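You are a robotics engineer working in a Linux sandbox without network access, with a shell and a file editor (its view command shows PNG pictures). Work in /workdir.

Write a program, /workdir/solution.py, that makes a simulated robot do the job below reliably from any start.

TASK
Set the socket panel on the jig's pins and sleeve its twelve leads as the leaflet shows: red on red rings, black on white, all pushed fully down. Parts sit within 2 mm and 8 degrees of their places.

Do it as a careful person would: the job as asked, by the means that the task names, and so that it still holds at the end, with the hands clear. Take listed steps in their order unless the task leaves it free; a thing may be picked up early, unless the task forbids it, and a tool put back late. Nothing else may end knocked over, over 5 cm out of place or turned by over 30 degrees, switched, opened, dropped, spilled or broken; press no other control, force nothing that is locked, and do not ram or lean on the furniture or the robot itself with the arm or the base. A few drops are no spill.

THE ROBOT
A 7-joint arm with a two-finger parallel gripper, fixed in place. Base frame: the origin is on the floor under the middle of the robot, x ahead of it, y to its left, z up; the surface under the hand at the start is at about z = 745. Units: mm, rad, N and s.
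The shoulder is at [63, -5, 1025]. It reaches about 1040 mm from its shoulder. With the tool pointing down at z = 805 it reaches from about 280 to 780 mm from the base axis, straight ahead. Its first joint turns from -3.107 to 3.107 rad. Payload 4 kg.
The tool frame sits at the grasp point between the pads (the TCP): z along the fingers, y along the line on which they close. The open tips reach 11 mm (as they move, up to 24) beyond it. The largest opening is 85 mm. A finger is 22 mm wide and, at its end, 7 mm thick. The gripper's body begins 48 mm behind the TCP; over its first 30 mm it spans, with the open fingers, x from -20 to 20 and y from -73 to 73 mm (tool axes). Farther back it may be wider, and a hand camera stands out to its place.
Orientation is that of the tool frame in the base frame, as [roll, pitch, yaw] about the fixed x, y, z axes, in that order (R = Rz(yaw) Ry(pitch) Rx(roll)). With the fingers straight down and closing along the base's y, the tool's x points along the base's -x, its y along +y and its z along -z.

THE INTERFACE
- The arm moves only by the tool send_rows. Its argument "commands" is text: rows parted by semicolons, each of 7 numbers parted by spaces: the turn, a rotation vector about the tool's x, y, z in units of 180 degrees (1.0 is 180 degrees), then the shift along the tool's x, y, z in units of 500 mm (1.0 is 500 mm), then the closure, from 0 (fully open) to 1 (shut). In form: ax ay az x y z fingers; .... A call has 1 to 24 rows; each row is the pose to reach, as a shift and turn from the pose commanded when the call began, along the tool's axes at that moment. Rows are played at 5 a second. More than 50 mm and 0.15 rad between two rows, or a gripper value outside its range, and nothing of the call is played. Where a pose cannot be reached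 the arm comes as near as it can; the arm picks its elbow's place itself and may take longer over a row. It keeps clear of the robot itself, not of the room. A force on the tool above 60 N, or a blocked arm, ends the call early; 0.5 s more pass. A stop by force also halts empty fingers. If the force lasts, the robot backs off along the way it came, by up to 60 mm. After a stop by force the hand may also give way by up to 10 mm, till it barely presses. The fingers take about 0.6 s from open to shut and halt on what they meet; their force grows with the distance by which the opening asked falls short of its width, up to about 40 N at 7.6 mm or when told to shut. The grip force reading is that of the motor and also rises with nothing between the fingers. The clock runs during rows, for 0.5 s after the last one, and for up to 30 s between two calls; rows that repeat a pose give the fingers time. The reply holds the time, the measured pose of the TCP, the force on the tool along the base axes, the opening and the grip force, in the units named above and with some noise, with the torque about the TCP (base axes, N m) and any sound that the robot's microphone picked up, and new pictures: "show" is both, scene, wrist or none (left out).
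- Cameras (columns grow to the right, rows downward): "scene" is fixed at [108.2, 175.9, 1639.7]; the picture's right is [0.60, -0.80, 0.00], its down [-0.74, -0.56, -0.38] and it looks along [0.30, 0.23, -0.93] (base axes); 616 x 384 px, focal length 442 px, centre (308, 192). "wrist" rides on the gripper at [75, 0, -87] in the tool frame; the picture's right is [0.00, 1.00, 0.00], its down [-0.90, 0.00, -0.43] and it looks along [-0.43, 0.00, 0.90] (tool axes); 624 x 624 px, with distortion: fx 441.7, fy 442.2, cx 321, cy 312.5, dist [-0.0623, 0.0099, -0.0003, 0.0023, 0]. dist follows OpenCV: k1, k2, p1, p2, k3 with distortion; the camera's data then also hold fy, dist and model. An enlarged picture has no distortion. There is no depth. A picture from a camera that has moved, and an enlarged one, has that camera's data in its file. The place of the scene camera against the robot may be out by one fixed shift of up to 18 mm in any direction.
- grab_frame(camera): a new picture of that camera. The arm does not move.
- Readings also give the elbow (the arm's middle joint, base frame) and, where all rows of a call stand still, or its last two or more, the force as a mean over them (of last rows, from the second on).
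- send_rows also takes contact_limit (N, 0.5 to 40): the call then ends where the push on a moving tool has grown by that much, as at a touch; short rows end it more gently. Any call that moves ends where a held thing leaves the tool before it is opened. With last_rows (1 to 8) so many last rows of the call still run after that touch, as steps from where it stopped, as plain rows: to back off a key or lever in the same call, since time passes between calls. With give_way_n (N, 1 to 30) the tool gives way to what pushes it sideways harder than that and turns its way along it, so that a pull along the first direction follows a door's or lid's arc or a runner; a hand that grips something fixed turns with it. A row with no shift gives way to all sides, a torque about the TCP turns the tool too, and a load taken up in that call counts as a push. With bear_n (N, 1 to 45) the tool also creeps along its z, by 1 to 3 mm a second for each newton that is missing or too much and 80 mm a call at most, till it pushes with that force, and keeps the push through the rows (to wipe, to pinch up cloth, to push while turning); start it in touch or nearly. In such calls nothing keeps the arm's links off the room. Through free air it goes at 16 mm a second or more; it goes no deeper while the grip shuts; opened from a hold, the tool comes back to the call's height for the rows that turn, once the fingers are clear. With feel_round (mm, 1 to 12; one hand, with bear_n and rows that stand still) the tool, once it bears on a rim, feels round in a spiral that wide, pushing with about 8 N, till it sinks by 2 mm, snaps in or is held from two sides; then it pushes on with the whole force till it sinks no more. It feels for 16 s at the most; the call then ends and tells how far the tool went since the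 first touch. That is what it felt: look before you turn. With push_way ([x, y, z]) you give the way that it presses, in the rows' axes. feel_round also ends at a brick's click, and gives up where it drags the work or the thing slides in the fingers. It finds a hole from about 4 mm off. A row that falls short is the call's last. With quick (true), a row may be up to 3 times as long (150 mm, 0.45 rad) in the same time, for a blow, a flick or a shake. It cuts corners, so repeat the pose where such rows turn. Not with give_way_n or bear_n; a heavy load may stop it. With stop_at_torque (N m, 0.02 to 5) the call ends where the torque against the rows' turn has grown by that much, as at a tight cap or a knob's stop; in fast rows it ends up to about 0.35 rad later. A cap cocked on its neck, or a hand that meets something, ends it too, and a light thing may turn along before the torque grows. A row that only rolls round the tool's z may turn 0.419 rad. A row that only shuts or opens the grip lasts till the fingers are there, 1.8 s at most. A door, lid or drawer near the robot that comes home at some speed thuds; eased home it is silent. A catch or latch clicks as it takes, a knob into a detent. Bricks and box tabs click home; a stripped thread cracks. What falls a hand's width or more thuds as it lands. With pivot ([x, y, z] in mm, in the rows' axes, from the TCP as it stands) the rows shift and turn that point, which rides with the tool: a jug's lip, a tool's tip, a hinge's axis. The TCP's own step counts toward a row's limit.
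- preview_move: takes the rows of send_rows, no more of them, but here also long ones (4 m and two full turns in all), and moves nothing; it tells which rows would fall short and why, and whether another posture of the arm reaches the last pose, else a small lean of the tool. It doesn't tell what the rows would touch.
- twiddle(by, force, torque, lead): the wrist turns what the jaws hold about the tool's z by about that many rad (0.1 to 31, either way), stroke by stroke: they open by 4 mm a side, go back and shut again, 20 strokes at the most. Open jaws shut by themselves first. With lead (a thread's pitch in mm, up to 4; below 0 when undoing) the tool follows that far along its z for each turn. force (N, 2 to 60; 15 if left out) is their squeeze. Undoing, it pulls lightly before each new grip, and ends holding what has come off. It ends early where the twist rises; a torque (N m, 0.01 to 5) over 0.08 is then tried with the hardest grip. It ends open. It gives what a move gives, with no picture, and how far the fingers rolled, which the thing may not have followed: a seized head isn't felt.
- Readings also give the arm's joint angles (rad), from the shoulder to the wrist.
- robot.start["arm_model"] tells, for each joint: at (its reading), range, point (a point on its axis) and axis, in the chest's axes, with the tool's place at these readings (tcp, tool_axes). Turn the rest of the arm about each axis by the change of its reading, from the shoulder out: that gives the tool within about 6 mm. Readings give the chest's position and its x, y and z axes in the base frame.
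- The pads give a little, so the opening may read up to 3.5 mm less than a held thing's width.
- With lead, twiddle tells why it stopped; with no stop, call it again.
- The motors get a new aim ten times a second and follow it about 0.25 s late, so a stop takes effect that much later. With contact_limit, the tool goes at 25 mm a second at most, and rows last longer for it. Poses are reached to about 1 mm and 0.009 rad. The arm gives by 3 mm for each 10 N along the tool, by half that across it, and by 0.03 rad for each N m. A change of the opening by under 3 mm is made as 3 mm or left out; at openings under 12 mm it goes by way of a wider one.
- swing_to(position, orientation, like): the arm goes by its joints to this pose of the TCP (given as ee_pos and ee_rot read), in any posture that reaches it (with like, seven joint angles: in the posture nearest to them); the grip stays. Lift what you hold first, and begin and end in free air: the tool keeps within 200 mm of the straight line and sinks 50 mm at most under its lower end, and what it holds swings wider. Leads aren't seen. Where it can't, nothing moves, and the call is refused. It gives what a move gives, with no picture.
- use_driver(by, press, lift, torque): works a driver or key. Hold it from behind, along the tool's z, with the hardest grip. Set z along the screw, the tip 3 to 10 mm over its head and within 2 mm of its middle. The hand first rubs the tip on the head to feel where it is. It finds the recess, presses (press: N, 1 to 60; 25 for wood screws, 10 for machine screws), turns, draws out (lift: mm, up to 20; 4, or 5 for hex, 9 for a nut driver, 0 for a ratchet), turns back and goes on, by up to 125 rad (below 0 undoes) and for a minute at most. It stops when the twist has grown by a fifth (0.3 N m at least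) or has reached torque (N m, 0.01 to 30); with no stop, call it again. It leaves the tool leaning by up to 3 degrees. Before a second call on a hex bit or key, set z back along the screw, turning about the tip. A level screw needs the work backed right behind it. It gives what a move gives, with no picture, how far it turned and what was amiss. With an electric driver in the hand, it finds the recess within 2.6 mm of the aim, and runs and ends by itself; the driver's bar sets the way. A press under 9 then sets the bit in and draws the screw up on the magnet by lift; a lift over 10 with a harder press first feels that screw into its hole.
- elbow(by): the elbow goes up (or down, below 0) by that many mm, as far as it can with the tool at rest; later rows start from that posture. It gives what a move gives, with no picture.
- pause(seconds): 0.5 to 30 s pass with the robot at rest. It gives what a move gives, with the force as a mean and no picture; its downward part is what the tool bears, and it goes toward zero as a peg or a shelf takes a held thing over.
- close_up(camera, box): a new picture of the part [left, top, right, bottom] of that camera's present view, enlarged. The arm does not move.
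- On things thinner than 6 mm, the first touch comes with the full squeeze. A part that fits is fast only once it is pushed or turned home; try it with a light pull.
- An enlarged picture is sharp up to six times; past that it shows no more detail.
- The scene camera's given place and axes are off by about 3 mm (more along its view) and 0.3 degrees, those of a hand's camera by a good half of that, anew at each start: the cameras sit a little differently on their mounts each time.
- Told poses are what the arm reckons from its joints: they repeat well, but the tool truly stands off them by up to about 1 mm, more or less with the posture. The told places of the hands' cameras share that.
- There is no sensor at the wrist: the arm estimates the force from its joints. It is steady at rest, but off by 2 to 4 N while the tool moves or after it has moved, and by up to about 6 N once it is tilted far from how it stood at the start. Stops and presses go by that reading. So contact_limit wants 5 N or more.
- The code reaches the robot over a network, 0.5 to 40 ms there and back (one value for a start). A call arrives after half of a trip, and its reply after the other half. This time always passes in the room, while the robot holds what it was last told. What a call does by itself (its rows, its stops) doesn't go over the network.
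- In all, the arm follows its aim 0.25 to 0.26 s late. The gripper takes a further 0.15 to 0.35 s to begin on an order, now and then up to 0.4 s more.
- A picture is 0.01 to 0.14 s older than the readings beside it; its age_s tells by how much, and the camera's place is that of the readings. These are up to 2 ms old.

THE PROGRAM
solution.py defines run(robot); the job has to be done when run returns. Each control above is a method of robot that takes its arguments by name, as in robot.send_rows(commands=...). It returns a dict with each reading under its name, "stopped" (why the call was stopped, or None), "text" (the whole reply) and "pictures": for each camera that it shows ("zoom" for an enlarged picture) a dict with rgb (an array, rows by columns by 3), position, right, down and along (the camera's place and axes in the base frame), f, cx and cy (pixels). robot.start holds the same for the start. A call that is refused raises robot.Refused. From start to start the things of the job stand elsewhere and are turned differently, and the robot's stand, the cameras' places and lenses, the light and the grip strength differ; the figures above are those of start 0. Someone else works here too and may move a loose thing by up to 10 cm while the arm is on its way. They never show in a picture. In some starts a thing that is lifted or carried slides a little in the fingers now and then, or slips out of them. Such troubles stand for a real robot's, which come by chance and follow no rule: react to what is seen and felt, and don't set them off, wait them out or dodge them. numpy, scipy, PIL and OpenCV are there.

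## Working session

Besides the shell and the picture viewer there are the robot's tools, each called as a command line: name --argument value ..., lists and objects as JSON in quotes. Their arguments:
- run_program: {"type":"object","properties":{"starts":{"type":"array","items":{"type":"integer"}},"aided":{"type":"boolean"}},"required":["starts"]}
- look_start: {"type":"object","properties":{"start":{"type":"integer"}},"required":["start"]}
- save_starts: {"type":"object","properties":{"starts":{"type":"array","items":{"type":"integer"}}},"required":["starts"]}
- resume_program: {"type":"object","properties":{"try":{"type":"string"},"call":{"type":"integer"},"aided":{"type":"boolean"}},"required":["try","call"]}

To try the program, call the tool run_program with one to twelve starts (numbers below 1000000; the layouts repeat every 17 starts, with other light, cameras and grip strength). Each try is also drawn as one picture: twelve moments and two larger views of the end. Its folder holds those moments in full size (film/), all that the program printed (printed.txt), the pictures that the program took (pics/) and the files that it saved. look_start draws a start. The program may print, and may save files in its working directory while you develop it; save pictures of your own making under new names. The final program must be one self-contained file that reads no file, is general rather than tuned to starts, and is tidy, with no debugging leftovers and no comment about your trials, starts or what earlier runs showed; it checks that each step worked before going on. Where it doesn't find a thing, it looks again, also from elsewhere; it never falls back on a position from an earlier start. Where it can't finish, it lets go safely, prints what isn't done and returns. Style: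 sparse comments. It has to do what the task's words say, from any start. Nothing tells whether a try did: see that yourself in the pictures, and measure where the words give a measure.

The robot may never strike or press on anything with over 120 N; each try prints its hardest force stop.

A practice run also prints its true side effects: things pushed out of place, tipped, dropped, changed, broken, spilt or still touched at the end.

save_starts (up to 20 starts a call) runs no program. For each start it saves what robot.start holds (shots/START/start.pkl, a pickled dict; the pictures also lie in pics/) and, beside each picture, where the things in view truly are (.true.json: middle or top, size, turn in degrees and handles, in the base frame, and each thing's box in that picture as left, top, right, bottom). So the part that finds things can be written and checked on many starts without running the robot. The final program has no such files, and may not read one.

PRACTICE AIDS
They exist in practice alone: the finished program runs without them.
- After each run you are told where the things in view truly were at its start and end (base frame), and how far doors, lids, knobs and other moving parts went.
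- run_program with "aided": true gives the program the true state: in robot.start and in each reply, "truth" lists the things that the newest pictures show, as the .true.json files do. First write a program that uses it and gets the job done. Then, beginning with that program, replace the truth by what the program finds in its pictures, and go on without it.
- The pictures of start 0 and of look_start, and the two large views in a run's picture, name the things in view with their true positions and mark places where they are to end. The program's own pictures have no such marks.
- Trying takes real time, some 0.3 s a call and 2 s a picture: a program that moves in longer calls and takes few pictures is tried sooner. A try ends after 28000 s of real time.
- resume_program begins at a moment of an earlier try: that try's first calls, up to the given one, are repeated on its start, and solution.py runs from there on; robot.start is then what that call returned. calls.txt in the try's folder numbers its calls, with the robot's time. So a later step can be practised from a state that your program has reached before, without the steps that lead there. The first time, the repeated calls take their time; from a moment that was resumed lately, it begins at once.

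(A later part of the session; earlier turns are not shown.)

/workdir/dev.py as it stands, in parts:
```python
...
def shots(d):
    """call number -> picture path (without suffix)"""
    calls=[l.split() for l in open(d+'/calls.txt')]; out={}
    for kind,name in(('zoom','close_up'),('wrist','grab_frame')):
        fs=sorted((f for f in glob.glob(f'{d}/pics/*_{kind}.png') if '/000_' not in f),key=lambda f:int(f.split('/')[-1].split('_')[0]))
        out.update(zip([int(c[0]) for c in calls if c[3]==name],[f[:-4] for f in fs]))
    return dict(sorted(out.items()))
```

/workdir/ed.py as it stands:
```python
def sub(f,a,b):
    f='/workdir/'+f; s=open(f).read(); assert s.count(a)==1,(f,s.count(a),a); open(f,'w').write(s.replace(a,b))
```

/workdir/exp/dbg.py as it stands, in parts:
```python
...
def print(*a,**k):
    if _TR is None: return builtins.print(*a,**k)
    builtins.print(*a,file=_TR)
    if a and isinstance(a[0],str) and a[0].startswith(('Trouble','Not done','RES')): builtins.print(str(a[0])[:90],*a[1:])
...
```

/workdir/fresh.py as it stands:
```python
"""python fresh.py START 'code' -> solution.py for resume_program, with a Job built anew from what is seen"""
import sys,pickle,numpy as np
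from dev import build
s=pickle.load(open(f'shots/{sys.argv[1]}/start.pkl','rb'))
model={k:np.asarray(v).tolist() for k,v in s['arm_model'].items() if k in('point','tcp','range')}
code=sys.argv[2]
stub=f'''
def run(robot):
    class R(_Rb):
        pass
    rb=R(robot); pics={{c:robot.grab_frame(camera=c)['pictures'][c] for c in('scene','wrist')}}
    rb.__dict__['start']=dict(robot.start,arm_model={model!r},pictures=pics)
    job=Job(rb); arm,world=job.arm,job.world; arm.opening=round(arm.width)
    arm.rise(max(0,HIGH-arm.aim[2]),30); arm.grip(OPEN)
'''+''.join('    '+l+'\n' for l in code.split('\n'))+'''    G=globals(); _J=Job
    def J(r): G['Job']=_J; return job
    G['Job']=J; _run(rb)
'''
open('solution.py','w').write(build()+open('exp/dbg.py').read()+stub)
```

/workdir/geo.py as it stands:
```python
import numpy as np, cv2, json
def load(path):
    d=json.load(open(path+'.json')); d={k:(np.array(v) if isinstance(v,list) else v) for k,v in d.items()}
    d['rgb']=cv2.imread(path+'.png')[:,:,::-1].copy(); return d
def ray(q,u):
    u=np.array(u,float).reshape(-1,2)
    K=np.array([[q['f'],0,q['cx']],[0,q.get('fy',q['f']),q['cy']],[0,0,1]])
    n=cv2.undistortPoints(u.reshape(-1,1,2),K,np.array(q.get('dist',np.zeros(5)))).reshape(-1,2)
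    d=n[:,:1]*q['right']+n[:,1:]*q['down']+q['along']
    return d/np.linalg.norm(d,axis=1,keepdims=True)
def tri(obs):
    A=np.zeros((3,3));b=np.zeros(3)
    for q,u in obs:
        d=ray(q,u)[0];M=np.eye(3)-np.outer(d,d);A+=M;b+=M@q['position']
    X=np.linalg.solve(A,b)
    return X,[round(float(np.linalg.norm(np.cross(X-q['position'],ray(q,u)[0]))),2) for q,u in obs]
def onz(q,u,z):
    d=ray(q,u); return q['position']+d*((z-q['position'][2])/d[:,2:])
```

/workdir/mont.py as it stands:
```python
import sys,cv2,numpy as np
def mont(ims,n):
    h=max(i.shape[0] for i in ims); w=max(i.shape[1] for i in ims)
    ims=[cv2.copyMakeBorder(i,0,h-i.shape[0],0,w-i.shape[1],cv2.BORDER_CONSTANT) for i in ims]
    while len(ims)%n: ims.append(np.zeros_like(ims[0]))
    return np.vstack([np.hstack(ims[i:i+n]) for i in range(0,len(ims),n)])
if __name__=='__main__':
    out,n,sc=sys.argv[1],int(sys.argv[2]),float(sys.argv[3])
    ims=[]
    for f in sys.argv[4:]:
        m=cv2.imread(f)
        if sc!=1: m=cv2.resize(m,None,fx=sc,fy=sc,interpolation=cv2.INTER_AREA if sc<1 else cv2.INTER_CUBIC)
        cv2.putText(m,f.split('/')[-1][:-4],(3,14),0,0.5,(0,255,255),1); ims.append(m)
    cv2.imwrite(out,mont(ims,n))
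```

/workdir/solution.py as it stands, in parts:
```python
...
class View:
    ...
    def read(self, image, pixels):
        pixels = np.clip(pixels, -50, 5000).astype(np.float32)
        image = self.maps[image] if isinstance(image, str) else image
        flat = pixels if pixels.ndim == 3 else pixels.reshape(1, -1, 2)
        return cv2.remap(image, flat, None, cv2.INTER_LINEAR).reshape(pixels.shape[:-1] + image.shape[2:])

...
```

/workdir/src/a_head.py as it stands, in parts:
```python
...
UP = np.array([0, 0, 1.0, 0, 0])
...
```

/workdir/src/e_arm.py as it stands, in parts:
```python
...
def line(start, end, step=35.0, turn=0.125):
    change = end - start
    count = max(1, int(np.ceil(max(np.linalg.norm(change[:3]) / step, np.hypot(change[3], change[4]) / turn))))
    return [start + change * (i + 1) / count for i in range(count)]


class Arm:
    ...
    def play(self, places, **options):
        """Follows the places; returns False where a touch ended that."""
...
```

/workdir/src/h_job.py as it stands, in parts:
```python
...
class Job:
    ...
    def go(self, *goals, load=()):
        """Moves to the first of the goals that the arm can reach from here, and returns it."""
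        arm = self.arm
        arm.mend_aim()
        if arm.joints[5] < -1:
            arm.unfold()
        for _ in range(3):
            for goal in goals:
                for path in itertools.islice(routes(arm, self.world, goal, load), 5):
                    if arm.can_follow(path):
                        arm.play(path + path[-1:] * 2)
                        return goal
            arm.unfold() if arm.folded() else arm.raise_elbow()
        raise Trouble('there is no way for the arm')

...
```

View /workdir/runs/083_start510/film.png

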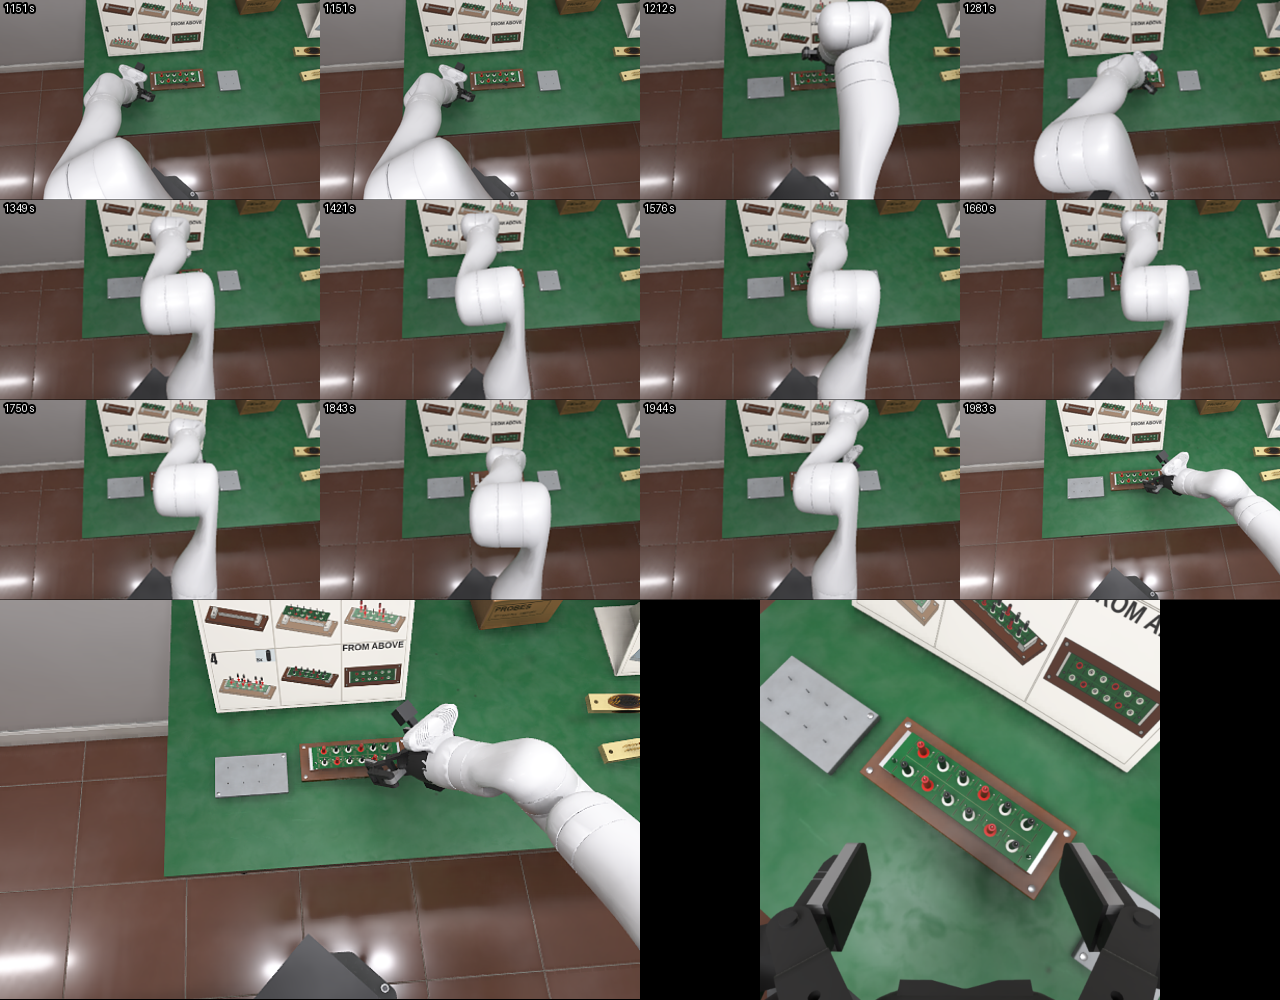

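```bash
cd /workdir && mkdir -p keep/src_084 && cp src/*.py keep/src_084/ && cat src/*.py > solution.py && cp solution.py keep/final_084.py && python -c "import ast;ast.parse(open('solution.py').read())"
```

```text
(no output)
```

run_program --starts '[522,523,524,525,526,527,528,529,530,531,532,533]'

```text
start 522: the program ran to its end; ended at 892 s after 570 calls; force stops 0; side effects: none; picture: runs/084_start522/film.png
truly, at the start (base frame, mm): twelve-up socket panel middle [377.0, 324.0, 763.0], turned -44.0 degrees; long black sleeve middle [407.0, 214.0, 749.0], turned -165.0 degrees; long black sleeve middle [363.0, 454.0, 760.0], turned 121.0 degrees; long black sleeve middle [337.0, 623.0, 749.0], turned -112.0 degrees; long black sleeve middle [438.0, 592.0, 749.0], turned 86.0 degrees; long black sleeve middle [237.0, 384.0, 749.0], turned -70.0 degrees; long black sleeve middle [288.0, 414.0, 749.0], turned 35.0 degrees; long red sleeve middle [401.0, 384.0, 749.0], turned 92.0 degrees; long red sleeve middle [441.0, 410.0, 761.0], turned -25.0 degrees; long red sleeve middle [701.0, 314.0, 749.0], turned 112.0 degrees; long red sleeve middle [333.0, 277.0, 749.0], turned 65.0 degrees
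truly, at the end (base frame, mm):

start 523: the program ran to its end; ended at 1083 s after 664 calls; force stops 0; side effects: none; picture: runs/084_start523/film.png
truly, at the start (base frame, mm): twelve-up socket panel middle [315.0, 331.0, 763.0], turned 134.0 degrees; long black sleeve middle [203.0, 600.0, 749.0], turned -78.0 degrees; long black sleeve middle [418.0, 373.0, 761.0], turned -40.0 degrees; long black sleeve middle [410.0, 516.0, 749.0], turned -45.0 degrees; long black sleeve middle [494.0, 118.0, 749.0], turned 55.0 degrees; long black sleeve middle [482.0, 340.0, 761.0], turned 63.0 degrees; long black sleeve middle [193.0, 364.0, 749.0], turned -131.0 degrees; long black sleeve middle [381.0, 200.0, 749.0], turned -154.0 degrees; long black sleeve middle [443.0, 337.0, 761.0], turned 154.0 degrees; long red sleeve middle [515.0, 311.0, 761.0], turned -55.0 degrees; long red sleeve middle [639.0, 342.0, 749.0], turned 45.0 degrees; long red sleeve middle [722.0, 191.0, 749.0], turned -172.0 degrees; long red sleeve middle [571.0, 351.0, 749.0], turned -115.0 degrees
truly, at the end (base frame, mm):

start 524: the program ran to its end; ended at 1154 s after 716 calls; force stops 0; side effects: none; picture: runs/084_start524/film.png
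truly, at the start (base frame, mm): twelve-up socket panel middle [391.0, 398.0, 763.0], turned -53.0 degrees; long black sleeve middle [249.0, 486.0, 749.0], turned 43.0 degrees; long black sleeve middle [434.0, 490.0, 761.0], turned -169.0 degrees; long black sleeve middle [310.0, 491.0, 749.0], turned 19.0 degrees; long black sleeve middle [296.0, 728.0, 749.0], turned 93.0 degrees; long black sleeve middle [496.0, 430.0, 760.0], turned -176.0 degrees; long black sleeve middle [524.0, 537.0, 749.0], turned 171.0 degrees; long black sleeve middle [623.0, 457.0, 749.0], turned -32.0 degrees; long black sleeve middle [499.0, 301.0, 749.0], turned 65.0 degrees; long red sleeve middle [530.0, 503.0, 748.0], turned -130.0 degrees; long red sleeve middle [709.0, 300.0, 749.0], turned -15.0 degrees; long red sleeve middle [686.0, 392.0, 749.0], turned -64.0 degrees; long red sleeve middle [434.0, 565.0, 761.0], turned -30.0 degrees
truly, at the end (base frame, mm): 
Trouble: the arm was stopped: stopped in row 8: the held thing left the tool; the commanded pose is now the measured one.
Trouble: the arm was stopped: stopped in row 5: the held thing left the tool; the commanded pose is now the measured one.

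start 525: the program ran to its end; ended at 1047 s after 651 calls; force stops 0; side effects: none; picture: runs/084_start525/film.png
truly, at the start (base frame, mm): twelve-up socket panel middle [440.0, 306.0, 763.0], turned -49.0 degrees; long black sleeve middle [384.0, 556.0, 759.0], turned 55.0 degrees; long black sleeve middle [458.0, 187.0, 749.0], turned 133.0 degrees; long black sleeve middle [642.0, 274.0, 748.0], turned -63.0 degrees; long black sleeve middle [461.0, 367.0, 749.0], turned -69.0 degrees; long black sleeve middle [447.0, 571.0, 749.0], turned 177.0 degrees; long black sleeve middle [444.0, 417.0, 749.0], turned -16.0 degrees; long black sleeve middle [360.0, 448.0, 749.0], turned -147.0 degrees; long black sleeve middle [503.0, 525.0, 749.0], turned 124.0 degrees; long red sleeve middle [605.0, 149.0, 749.0], turned -86.0 degrees; long red sleeve middle [525.0, 305.0, 749.0], turned -41.0 degrees; long red sleeve middle [750.0, 282.0, 749.0], turned 145.0 degrees; long red sleeve middle [567.0, 197.0, 749.0], turned -172.0 degrees; leaflet middle [711.0, 603.0, 878.0], turned -60.0 degrees
truly, at the end (base frame, mm): twelve-up socket panel middle [567.0, 376.0, 779.0], turned -45.0 degrees; long black sleeve middle [567.0, 395.0, 783.0], turned 139.0 degrees; long black sleeve middle [567.0, 358.0, 783.0], turned 138.0 degrees; long black sleeve middle [623.0, 339.0, 783.0], turned -120.0 degrees; long black sleeve middle [549.0, 413.0, 783.0], turned 60.0 degrees; long black sleeve middle [512.0, 413.0, 783.0], turned 143.0 degrees; long black sleeve middle [604.0, 358.0, 783.0], turned 119.0 degrees; long black sleeve middle [549.0, 376.0, 783.0], turned -134.0 degrees; long black sleeve middle [604.0, 321.0, 783.0], turned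 -82.0 degrees; long red sleeve middle [586.0, 376.0, 783.0], turned 158.0 degrees; long red sleeve middle [531.0, 431.0, 783.0], turned 138.0 degrees; long red sleeve middle [531.0, 395.0, 783.0], turned -81.0 degrees; long red sleeve middle [586.0, 339.0, 783.0], turned 132.0 degrees; leaflet middle [711.0, 603.0, 878.0], turned -60.0 degrees
Trouble: the arm was stopped: stopped in row 6: the held thing left the tool; the commanded pose is now the measured one.

start 526: the program ran to its end; ended at 920 s after 582 calls; force stops 1, the hardest at 60 N; side effects: none; picture: runs/084_start526/film.png
truly, at the start (base frame, mm): twelve-up socket panel middle [478.0, 184.0, 763.0], turned 123.0 degrees; long black sleeve middle [197.0, 408.0, 749.0], turned 156.0 degrees; long black sleeve middle [181.0, 481.0, 749.0], turned -132.0 degrees; long black sleeve middle [335.0, 709.0, 749.0], turned 148.0 degrees; long black sleeve middle [125.0, 685.0, 749.0], turned -140.0 degrees; long black sleeve middle [262.0, 499.0, 749.0], turned 30.0 degrees; long black sleeve middle [136.0, 596.0, 749.0], turned -93.0 degrees; long red sleeve middle [589.0, 196.0, 749.0], turned -169.0 degrees
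truly, at the end (base frame, mm): 
Trouble: the arm was stopped: stopped in row 17: the held thing left the tool; the commanded pose is now the measured one.
Trouble: the arm was stopped: stopped in row 2: the force on the tool passed its limit at 60 N (the readings are from after the stop); the commanded pose is now the measured one.

start 527: the program ran to its end; ended at 969 s after 620 calls; force stops 0; side effects: none; picture: runs/084_start527/film.png
truly, at the start (base frame, mm): twelve-up socket panel middle [390.0, 318.0, 763.0], turned -44.0 degrees; long black sleeve middle [447.0, 572.0, 749.0], turned 55.0 degrees; long black sleeve middle [442.0, 500.0, 748.0], turned 141.0 degrees; long black sleeve middle [586.0, 421.0, 749.0], turned -177.0 degrees; long black sleeve middle [530.0, 227.0, 749.0], turned -176.0 degrees; long black sleeve middle [297.0, 412.0, 749.0], turned 163.0 degrees; long black sleeve middle [235.0, 464.0, 749.0], turned 23.0 degrees; long black sleeve middle [527.0, 492.0, 749.0], turned 68.0 degrees; long black sleeve middle [519.0, 330.0, 761.0], turned -120.0 degrees; long red sleeve middle [458.0, 494.0, 748.0], turned 78.0 degrees; long red sleeve middle [624.0, 281.0, 748.0], turned -48.0 degrees; long red sleeve middle [465.0, 180.0, 749.0], turned -177.0 degrees; long red sleeve middle [452.0, 338.0, 749.0], turned 109.0 degrees
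truly, at the end (base frame, mm): twelve-up socket panel middle [497.0, 376.0, 779.0], turned -45.0 degrees; long black sleeve middle [552.0, 339.0, 783.0], turned -43.0 degrees; long black sleeve middle [534.0, 358.0, 783.0], turned 22.0 degrees; long black sleeve middle [534.0, 321.0, 783.0], turned -76.0 degrees; long black sleeve middle [478.0, 413.0, 783.0], turned 136.0 degrees; long black sleeve middle [497.0, 358.0, 783.0], turned 132.0 degrees; long black sleeve middle [442.0, 413.0, 783.0], turned 136.0 degrees; long black sleeve middle [478.0, 376.0, 783.0], turned -46.0 degrees; long black sleeve middle [497.0, 395.0, 783.0], turned -106.0 degrees; long red sleeve middle [515.0, 339.0, 783.0], turned -21.0 degrees; long red sleeve middle [515.0, 376.0, 783.0], turned -56.0 degrees; long red sleeve middle [460.0, 395.0, 783.0], turned -49.0 degrees; long red sleeve middle [460.0, 431.0, 783.0], turned 159.0 degrees; leaflet middle [602.0, 598.0, 878.0], turned -45.0 degrees

start 528: the program ran to its end; ended at 1017 s after 624 calls; force stops 0; side effects: none; picture: runs/084_start528/film.png
truly, at the start (base frame, mm): twelve-up socket panel middle [470.0, 306.0, 763.0], turned -47.0 degrees; long black sleeve middle [540.0, 312.0, 748.0], turned 31.0 degrees; long black sleeve middle [486.0, 543.0, 749.0], turned 2.0 degrees; long black sleeve middle [357.0, 441.0, 749.0], turned -20.0 degrees; long black sleeve middle [345.0, 509.0, 759.0], turned 163.0 degrees; long black sleeve middle [534.0, 421.0, 761.0], turned -141.0 degrees; long black sleeve middle [397.0, 637.0, 749.0], turned 141.0 degrees; long black sleeve middle [583.0, 222.0, 749.0], turned -5.0 degrees; long red sleeve middle [721.0, 241.0, 759.0], turned 153.0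 degrees; long red sleeve middle [598.0, 327.0, 760.0], turned 152.0 degrees; long red sleeve middle [492.0, 405.0, 760.0], turned -150.0 degrees; long red sleeve middle [606.0, 181.0, 749.0], turned -155.0 degrees
truly, at the end (base frame, mm):

start 529: the program ran to its end; ended at 952 s after 607 calls; force stops 0; side effects: none; picture: runs/084_start529/film.png
truly, at the start (base frame, mm): twelve-up socket panel middle [540.0, 173.0, 763.0], turned -155.0 degrees; long black sleeve middle [371.0, 552.0, 749.0], turned 98.0 degrees; long black sleeve middle [320.0, 378.0, 749.0], turned 6.0 degrees; long black sleeve middle [165.0, 628.0, 759.0], turned -89.0 degrees; long black sleeve middle [135.0, 713.0, 749.0], turned -17.0 degrees; long black sleeve middle [42.0, 572.0, 749.0], turned -97.0 degrees; long black sleeve middle [218.0, 519.0, 759.0], turned -70.0 degrees; long black sleeve middle [331.0, 593.0, 749.0], turned 124.0 degrees; long black sleeve middle [276.0, 527.0, 761.0], turned -61.0 degrees; long red sleeve middle [523.0, 439.0, 749.0], turned 124.0 degrees; long red sleeve middle [341.0, 436.0, 761.0], turned 165.0 degrees; long red sleeve middle [278.0, 402.0, 749.0], turned 166.0 degrees; long red sleeve middle [374.0, 409.0, 760.0], turned 163.0 degrees
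truly, at the end (base frame, mm):

start 530: the program ran to its end; ended at 869 s after 551 calls; force stops 0; side effects: none; picture: runs/084_start530/film.png
truly, at the start (base frame, mm): twelve-up socket panel middle [382.0, 601.0, 763.0], turned 129.0 degrees; long black sleeve middle [246.0, 687.0, 749.0], turned 29.0 degrees; long black sleeve middle [350.0, 340.0, 749.0], turned -84.0 degrees; long black sleeve middle [269.0, 427.0, 748.0], turned 162.0 degrees; long black sleeve middle [273.0, 352.0, 749.0], turned -172.0 degrees; long black sleeve middle [297.0, 488.0, 758.0], turned 33.0 degrees; long black sleeve middle [209.0, 448.0, 749.0], turned -37.0 degrees; long black sleeve middle [363.0, 301.0, 749.0], turned 5.0 degrees; long black sleeve middle [486.0, 538.0, 749.0], turned -30.0 degrees; long red sleeve middle [756.0, 189.0, 749.0], turned -162.0 degrees; long red sleeve middle [530.0, 480.0, 749.0], turned 113.0 degrees; long red sleeve middle [663.0, 381.0, 749.0], turned -95.0 degrees; long red sleeve middle [361.0, 250.0, 749.0], turned 7.0 degrees
truly, at the end (base frame, mm):

start 531: the program ran to its end; ended at 834 s after 532 calls; force stops 0; side effects: none; picture: runs/084_start531/film.png
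truly, at the start (base frame, mm): twelve-up socket panel middle [450.0, 243.0, 763.0], turned -46.0 degrees; long black sleeve middle [109.0, 552.0, 749.0], turned 39.0 degrees; long black sleeve middle [191.0, 658.0, 748.0], turned -18.0 degrees; long black sleeve middle [348.0, 404.0, 749.0], turned 174.0 degrees; long black sleeve middle [175.0, 688.0, 749.0], turned -51.0 degrees; long black sleeve middle [149.0, 559.0, 749.0], turned -8.0 degrees; long black sleeve middle [239.0, 547.0, 759.0], turned -98.0 degrees; long black sleeve middle [379.0, 608.0, 749.0], turned 110.0 degrees; long red sleeve middle [372.0, 373.0, 749.0], turned 45.0 degrees; long red sleeve middle [457.0, 523.0, 749.0], turned 21.0 degrees; long red sleeve middle [411.0, 554.0, 748.0], turned -126.0 degrees; long red sleeve middle [487.0, 122.0, 749.0], turned -27.0 degrees; leaflet middle [542.0, 650.0, 878.0], turned -42.0 degrees
truly, at the end (base frame, mm): twelve-up socket panel middle [426.0, 447.0, 779.0], turned -45.0 degrees; long black sleeve middle [463.0, 392.0, 783.0], turned -59.0 degrees; long black sleeve middle [371.0, 484.0, 783.0], turned -48.0 degrees; long black sleeve middle [481.0, 410.0, 783.0], turned 45.0 degrees; long black sleeve middle [426.0, 465.0, 783.0], turned -45.0 degrees; long black sleeve middle [426.0, 429.0, 783.0], turned -43.0 degrees; long black sleeve middle [407.0, 447.0, 783.0], turned -47.0 degrees; long black sleeve middle [408.0, 484.0, 783.0], turned -42.0 degrees; long black sleeve middle [463.0, 429.0, 783.0], turned -44.0 degrees; long red sleeve middle [444.0, 410.0, 783.0], turned -51.0 degrees; long red sleeve middle [444.0, 447.0, 783.0], turned -29.0 degrees; long red sleeve middle [389.0, 502.0, 783.0], turned -165.0 degrees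; long red sleeve middle [389.0, 466.0, 783.0], turned -43.0 degrees; leaflet middle [542.0, 650.0, 878.0], turned -42.0 degrees

start 532: the program ran to its end; ended at 926 s after 591 calls; force stops 0; side effects: none; picture: runs/084_start532/film.png
truly, at the start (base frame, mm): twelve-up socket panel middle [481.0, 209.0, 763.0], turned -16.0 degrees; long black sleeve middle [178.0, 441.0, 749.0], turned 62.0 degrees; long black sleeve middle [384.0, 329.0, 749.0], turned 174.0 degrees; long black sleeve middle [499.0, 414.0, 761.0], turned 177.0 degrees; long black sleeve middle [268.0, 384.0, 749.0], turned 98.0 degrees; long black sleeve middle [438.0, 462.0, 761.0], turned -149.0 degrees; long black sleeve middle [199.0, 464.0, 748.0], turned 24.0 degrees; long black sleeve middle [287.0, 442.0, 749.0], turned 159.0 degrees; long black sleeve middle [313.0, 518.0, 759.0], turned -180.0 degrees; long red sleeve middle [516.0, 481.0, 749.0], turned -155.0 degrees; long red sleeve middle [677.0, 155.0, 749.0], turned 142.0 degrees; long red sleeve middle [371.0, 505.0, 748.0], turned -160.0 degrees; long red sleeve middle [640.0, 387.0, 749.0], turned 116.0 degrees
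truly, at the end (base frame, mm):

start 533: the program ran to its end; ended at 1326 s after 846 calls; force stops 0; side effects: none; picture: runs/084_start533/film.png
truly, at the start (base frame, mm): twelve-up socket panel middle [384.0, 446.0, 763.0], turned -42.0 degrees; long black sleeve middle [256.0, 503.0, 749.0], turned -6.0 degrees; long black sleeve middle [474.0, 460.0, 749.0], turned -170.0 degrees; long black sleeve middle [547.0, 273.0, 749.0], turned 174.0 degrees; long black sleeve middle [360.0, 375.0, 749.0], turned 25.0 degrees; long black sleeve middle [483.0, 508.0, 761.0], turned -59.0 degrees; long black sleeve middle [367.0, 563.0, 759.0], turned 70.0 degrees; long black sleeve middle [523.0, 476.0, 761.0], turned 90.0 degrees; long black sleeve middle [570.0, 425.0, 760.0], turned 171.0 degrees; long red sleeve middle [518.0, 315.0, 749.0], turned -141.0 degrees; long red sleeve middle [545.0, 348.0, 749.0], turned 62.0 degrees; long red sleeve middle [695.0, 390.0, 749.0], turned -97.0 degrees; long red sleeve middle [572.0, 480.0, 761.0], turned -110.0 degrees
truly, at the end (base frame, mm): 
Trouble: the arm was stopped: stopped in row 16: the held thing left the tool; the commanded pose is now the measured one.
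```

```bash
cd /workdir && python meas.py runs/084_start* && python - <<'E'
import glob,cv2
from mont import mont
num=lambda s:int(s.split('/')[-1].split('_')[0])
ims=[]
for d in sorted(glob.glob('runs/084_*')):
    m=cv2.imread(sorted(glob.glob(d+'/pics/*wrist.png'),key=num)[-1])[110:600,140:484]; m=cv2.resize(m,None,fx=.75,fy=.75,interpolation=cv2.INTER_AREA)
    cv2.putText(m,d[-3:],(3,16),0,.6,(0,255,255),2); ims.append(m)
cv2.imwrite('v/m1.png',mont(ims,6))
E
ls runs/084_start526/pics | grep wrist.png | sort -n | tr '\n' ' '
```

```text
084_start522 0.99 [19.8 19.6 19.2 19.8 20.3 19.7 20.  19.7 19.1 20.2 19.4 20.3] mean 19.75 panel [0.3 0. ] -0.1 deg 0.90
084_start523 1.00 [20.1 19.9 19.3 19.9 20.4 19.6 19.9 19.7 19.3 20.3 19.6 20. ] mean 19.83 panel [0.7 0.1] 0.0 deg 0.87
084_start524 1.00 [19.7 19.7 19.5 19.8 20.2 19.3 19.8 19.5 19.7 20.2 19.7 19.4] mean 19.70 panel [0. 0.] -0.1 deg 0.89
084_start525 1.00 [20.5 20.2 19.5 19.5 20.1 18.7 20.1 19.9 19.6 20.1 19.6 19.8] mean 19.81 panel [0.5 0.2] 0.1 deg 0.90
084_start526 1.00 [19.7 19.9 19.5 19.7 19.8  nan 19.8  nan 19.4 19.9 19.6 19.7] mean 19.70 panel [0.1 0.1] -0.1 deg 0.88
084_start527 1.00 [20.1 20.  19.5 19.8 20.  19.4 20.  19.8 19.3 20.1 19.7 19.7] mean 19.78 panel [ 0.7 -0. ] -0.1 deg 0.92
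084_start528 0.98 [19.8 19.8 19.6 19.7 20.  19.6 19.8  nan  nan 20.   nan  nan] mean 19.79 panel [ 0.1 -0. ] 0.0 deg 0.71
084_start529 1.00 [19.6 20.  19.6 19.8 20.1  nan 19.7  nan 19.6 20.1 19.8 19.5] mean 19.78 panel [-0.1  0.5] 0.1 deg 0.89
084_start530 0.99 [19.7 19.6 19.5 19.9 19.9 19.3 19.7 19.5 19.6 20.  19.8 19.8] mean 19.69 panel [-0. -0.] -0.1 deg 0.91
084_start531 0.99 [19.7 19.9 19.3 20.  20.2 19.5 19.7 19.1 19.5 20.2 19.9 19.4] mean 19.70 panel [0.3 0.1] -0.2 deg 0.93
084_start532 1.00 [19.9 19.8 19.6 20.  20.1 19.2 19.8 19.7 19.9 20.  20.1 19.8] mean 19.83 panel [-0.  0.] -0.1 deg 0.91
084_start533 0.99 [19.6 20.  19.7 19.7 19.8 19.8 20.2  nan  nan 19.9  nan  nan] mean 19.82 panel [-0.1  0.1] -0.0 deg 0.59
000_wrist.png 004_wrist.png 006_wrist.png 009_wrist.png 011_wrist.png 015_wrist.png 020_wrist.png 026_wrist.png 038_wrist.png 044_wrist.png 047_wrist.png 053_wrist.png 056_wrist.png 060_wrist.png 175_wrist.png 179_wrist.png 182_wrist.png 186_wrist.png 189_wrist.png 259_wrist.png 263_wrist.png 267_wrist.png 270_wrist.png 273_wrist.png 277_wrist.png 498_wrist.png 631_wrist.png 
```

View /workdir/v/m1.png

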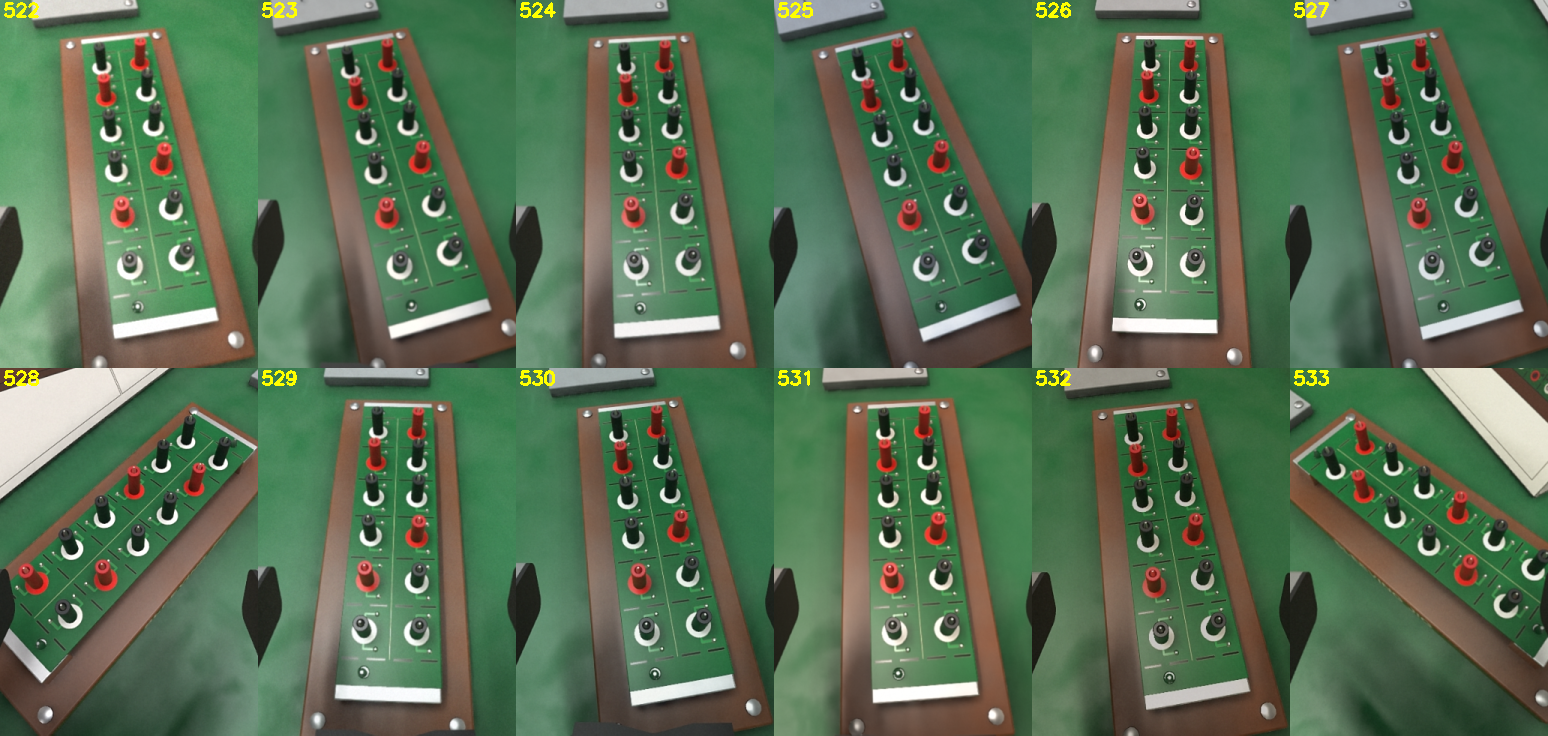

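```bash
cd /workdir && python - <<'E'
from dev import shots
s=shots('runs/084_start526'); print({k:v.split('/')[-1] for k,v in s.items() if 195<k<300})
E
awk '{print $1,$2,$4}' runs/084_start526/calls.txt | sed -n '205,250p' | tr '\n' ';'; echo; grep -h "HEARD\|BACK" runs/083_start510/trace.txt | tail -26 | cut -c1-120
```

```text
{202: '235_zoom', 211: '245_zoom', 224: '259_wrist', 228: '263_wrist', 231: '267_wrist', 234: '270_wrist', 237: '273_wrist', 240: '277_wrist', 244: '281_zoom', 260: '298_zoom', 273: '312_zoom', 285: '324_zoom', 286: '325_zoom', 294: '334_zoom', 298: '338_zoom'}
205 348.5 send_rows;206 349.8 send_rows;207 351.1 send_rows;208 353.4 send_rows;209 353.4 preview_move;210 355.1 send_rows;211 355.1 close_up;212 356.5 send_rows;213 357.6 send_rows;214 359.9 send_rows;215 361.2 send_rows;216 362.5 send_rows;217 363.8 send_rows;218 365.1 send_rows;219 366.5 send_rows;220 368.2 send_rows;221 368.3 preview_move;222 372.4 send_rows;223 374.3 send_rows;224 374.3 grab_frame;225 374.5 preview_move;226 379.4 send_rows;227 381.3 send_rows;228 381.3 grab_frame;229 381.4 preview_move;230 384.6 send_rows;231 384.6 grab_frame;232 384.7 preview_move;233 387.2 send_rows;234 387.2 grab_frame;235 400.8 preview_move;236 404.1 send_rows;237 404.1 grab_frame;238 405.5 preview_move;239 406.8 send_rows;240 406.8 grab_frame;241 408.6 preview_move;242 410.3 send_rows;243 412.2 send_rows;244 412.2 close_up;245 413.6 send_rows;246 414.7 send_rows;247 416.9 send_rows;248 418.2 send_rows;249 419.5 send_rows;250 420.8 send_rows;
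   BACK tip 18.9 side -0.4 F [-11.6, -6.9, 36.4]
   BACK tip 19.0 side 0.1 F [-17.8, -10.8, 52.1]
   HEARD ['heard: snap'] snap
   BACK tip 19.4 side 0.2 F [-7.9, -4.0, 27.9]
   BACK tip 19.1 side 0.1 F [-15.9, -12.9, 50.8]
   HEARD ['heard: snap'] snap
   BACK tip 19.3 side 0.1 F [-12.4, -9.9, 35.8]
   HEARD ['heard: snap'] snap
   BACK tip 19.2 side -0.3 F [-9.7, -7.0, 27.4]
   BACK tip 18.9 side -0.2 F [-16.0, -12.6, 51.5]
   HEARD ['heard: snap'] snap
   BACK tip 19.2 side 0.4 F [-11.8, -6.6, 35.9]
   BACK tip 19.0 side 0.0 F [-12.5, -13.2, 52.5]
   BACK tip 19.2 side -0.5 F [-15.1, -12.3, 51.8]
   BACK tip 19.1 side -0.2 F [-15.1, -12.8, 52.0]
   BACK tip 18.8 side -0.5 F [-16.3, -11.3, 52.6]
   BACK tip 18.9 side -0.1 F [-15.4, -10.1, 51.9]
   BACK tip 18.9 side 0.2 F [-15.8, -9.1, 50.7]
   BACK tip 19.1 side -0.3 F [-16.1, -13.9, 52.9]
   BACK tip 19.0 side 0.2 F [-13.0, -13.2, 51.5]
   BACK tip 19.3 side 0.4 F [-15.1, -13.8, 52.1]
   BACK tip 18.8 side 0.2 F [-16.3, -12.1, 50.0]
   BACK tip 18.9 side 0.5 F [-16.5, -11.3, 50.8]
   BACK tip 8.3 side -0.1 F [0.7, 3.1, 3.1]
   HEARD ['heard: snap'] snap
   BACK tip 19.3 side -0.9 F [-5.0, 1.1, 17.9]
```

```bash
cd /workdir && python - <<'E'
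from ed import sub
sub('src/h_job.py','''        arm = self.arm
        while arm.reply['force'][2] < 50 and arm.position[2] - arm.aim[2] < 32:
            arm.play(line(arm.aim, arm.aim - UP * (2 if arm.reply['force'][2] > 33 else 6), 1.5))
''','''        arm = self.arm
        while (force := arm.reply['force'])[2] < 50 and np.linalg.norm(force) < 54 and arm.position[2] - arm.aim[2] < 32:
            arm.play(line(arm.aim, arm.aim - UP * (6 if force[2] < 31 else 2 if force[2] < 45 else 1), 1.5))
''')
E
ls runs/084_start533/pics | grep wrist.png | sort -n | tr '\n' ' '
```

```text
000_wrist.png 004_wrist.png 006_wrist.png 009_wrist.png 011_wrist.png 015_wrist.png 067_wrist.png 095_wrist.png 125_wrist.png 143_wrist.png 160_wrist.png 177_wrist.png 204_wrist.png 209_wrist.png 213_wrist.png 221_wrist.png 227_wrist.png 230_wrist.png 234_wrist.png 237_wrist.png 241_wrist.png 558_wrist.png 561_wrist.png 564_wrist.png 567_wrist.png 571_wrist.png 586_wrist.png 611_wrist.png 903_wrist.png 
```

```bash
cd /workdir && mkdir -p keep/src_085 && cp src/*.py keep/src_085/ && cat src/*.py > solution.py && cp solution.py keep/final_085.py && python -c "import ast;ast.parse(open('solution.py').read())"
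```

```text
(no output)
```

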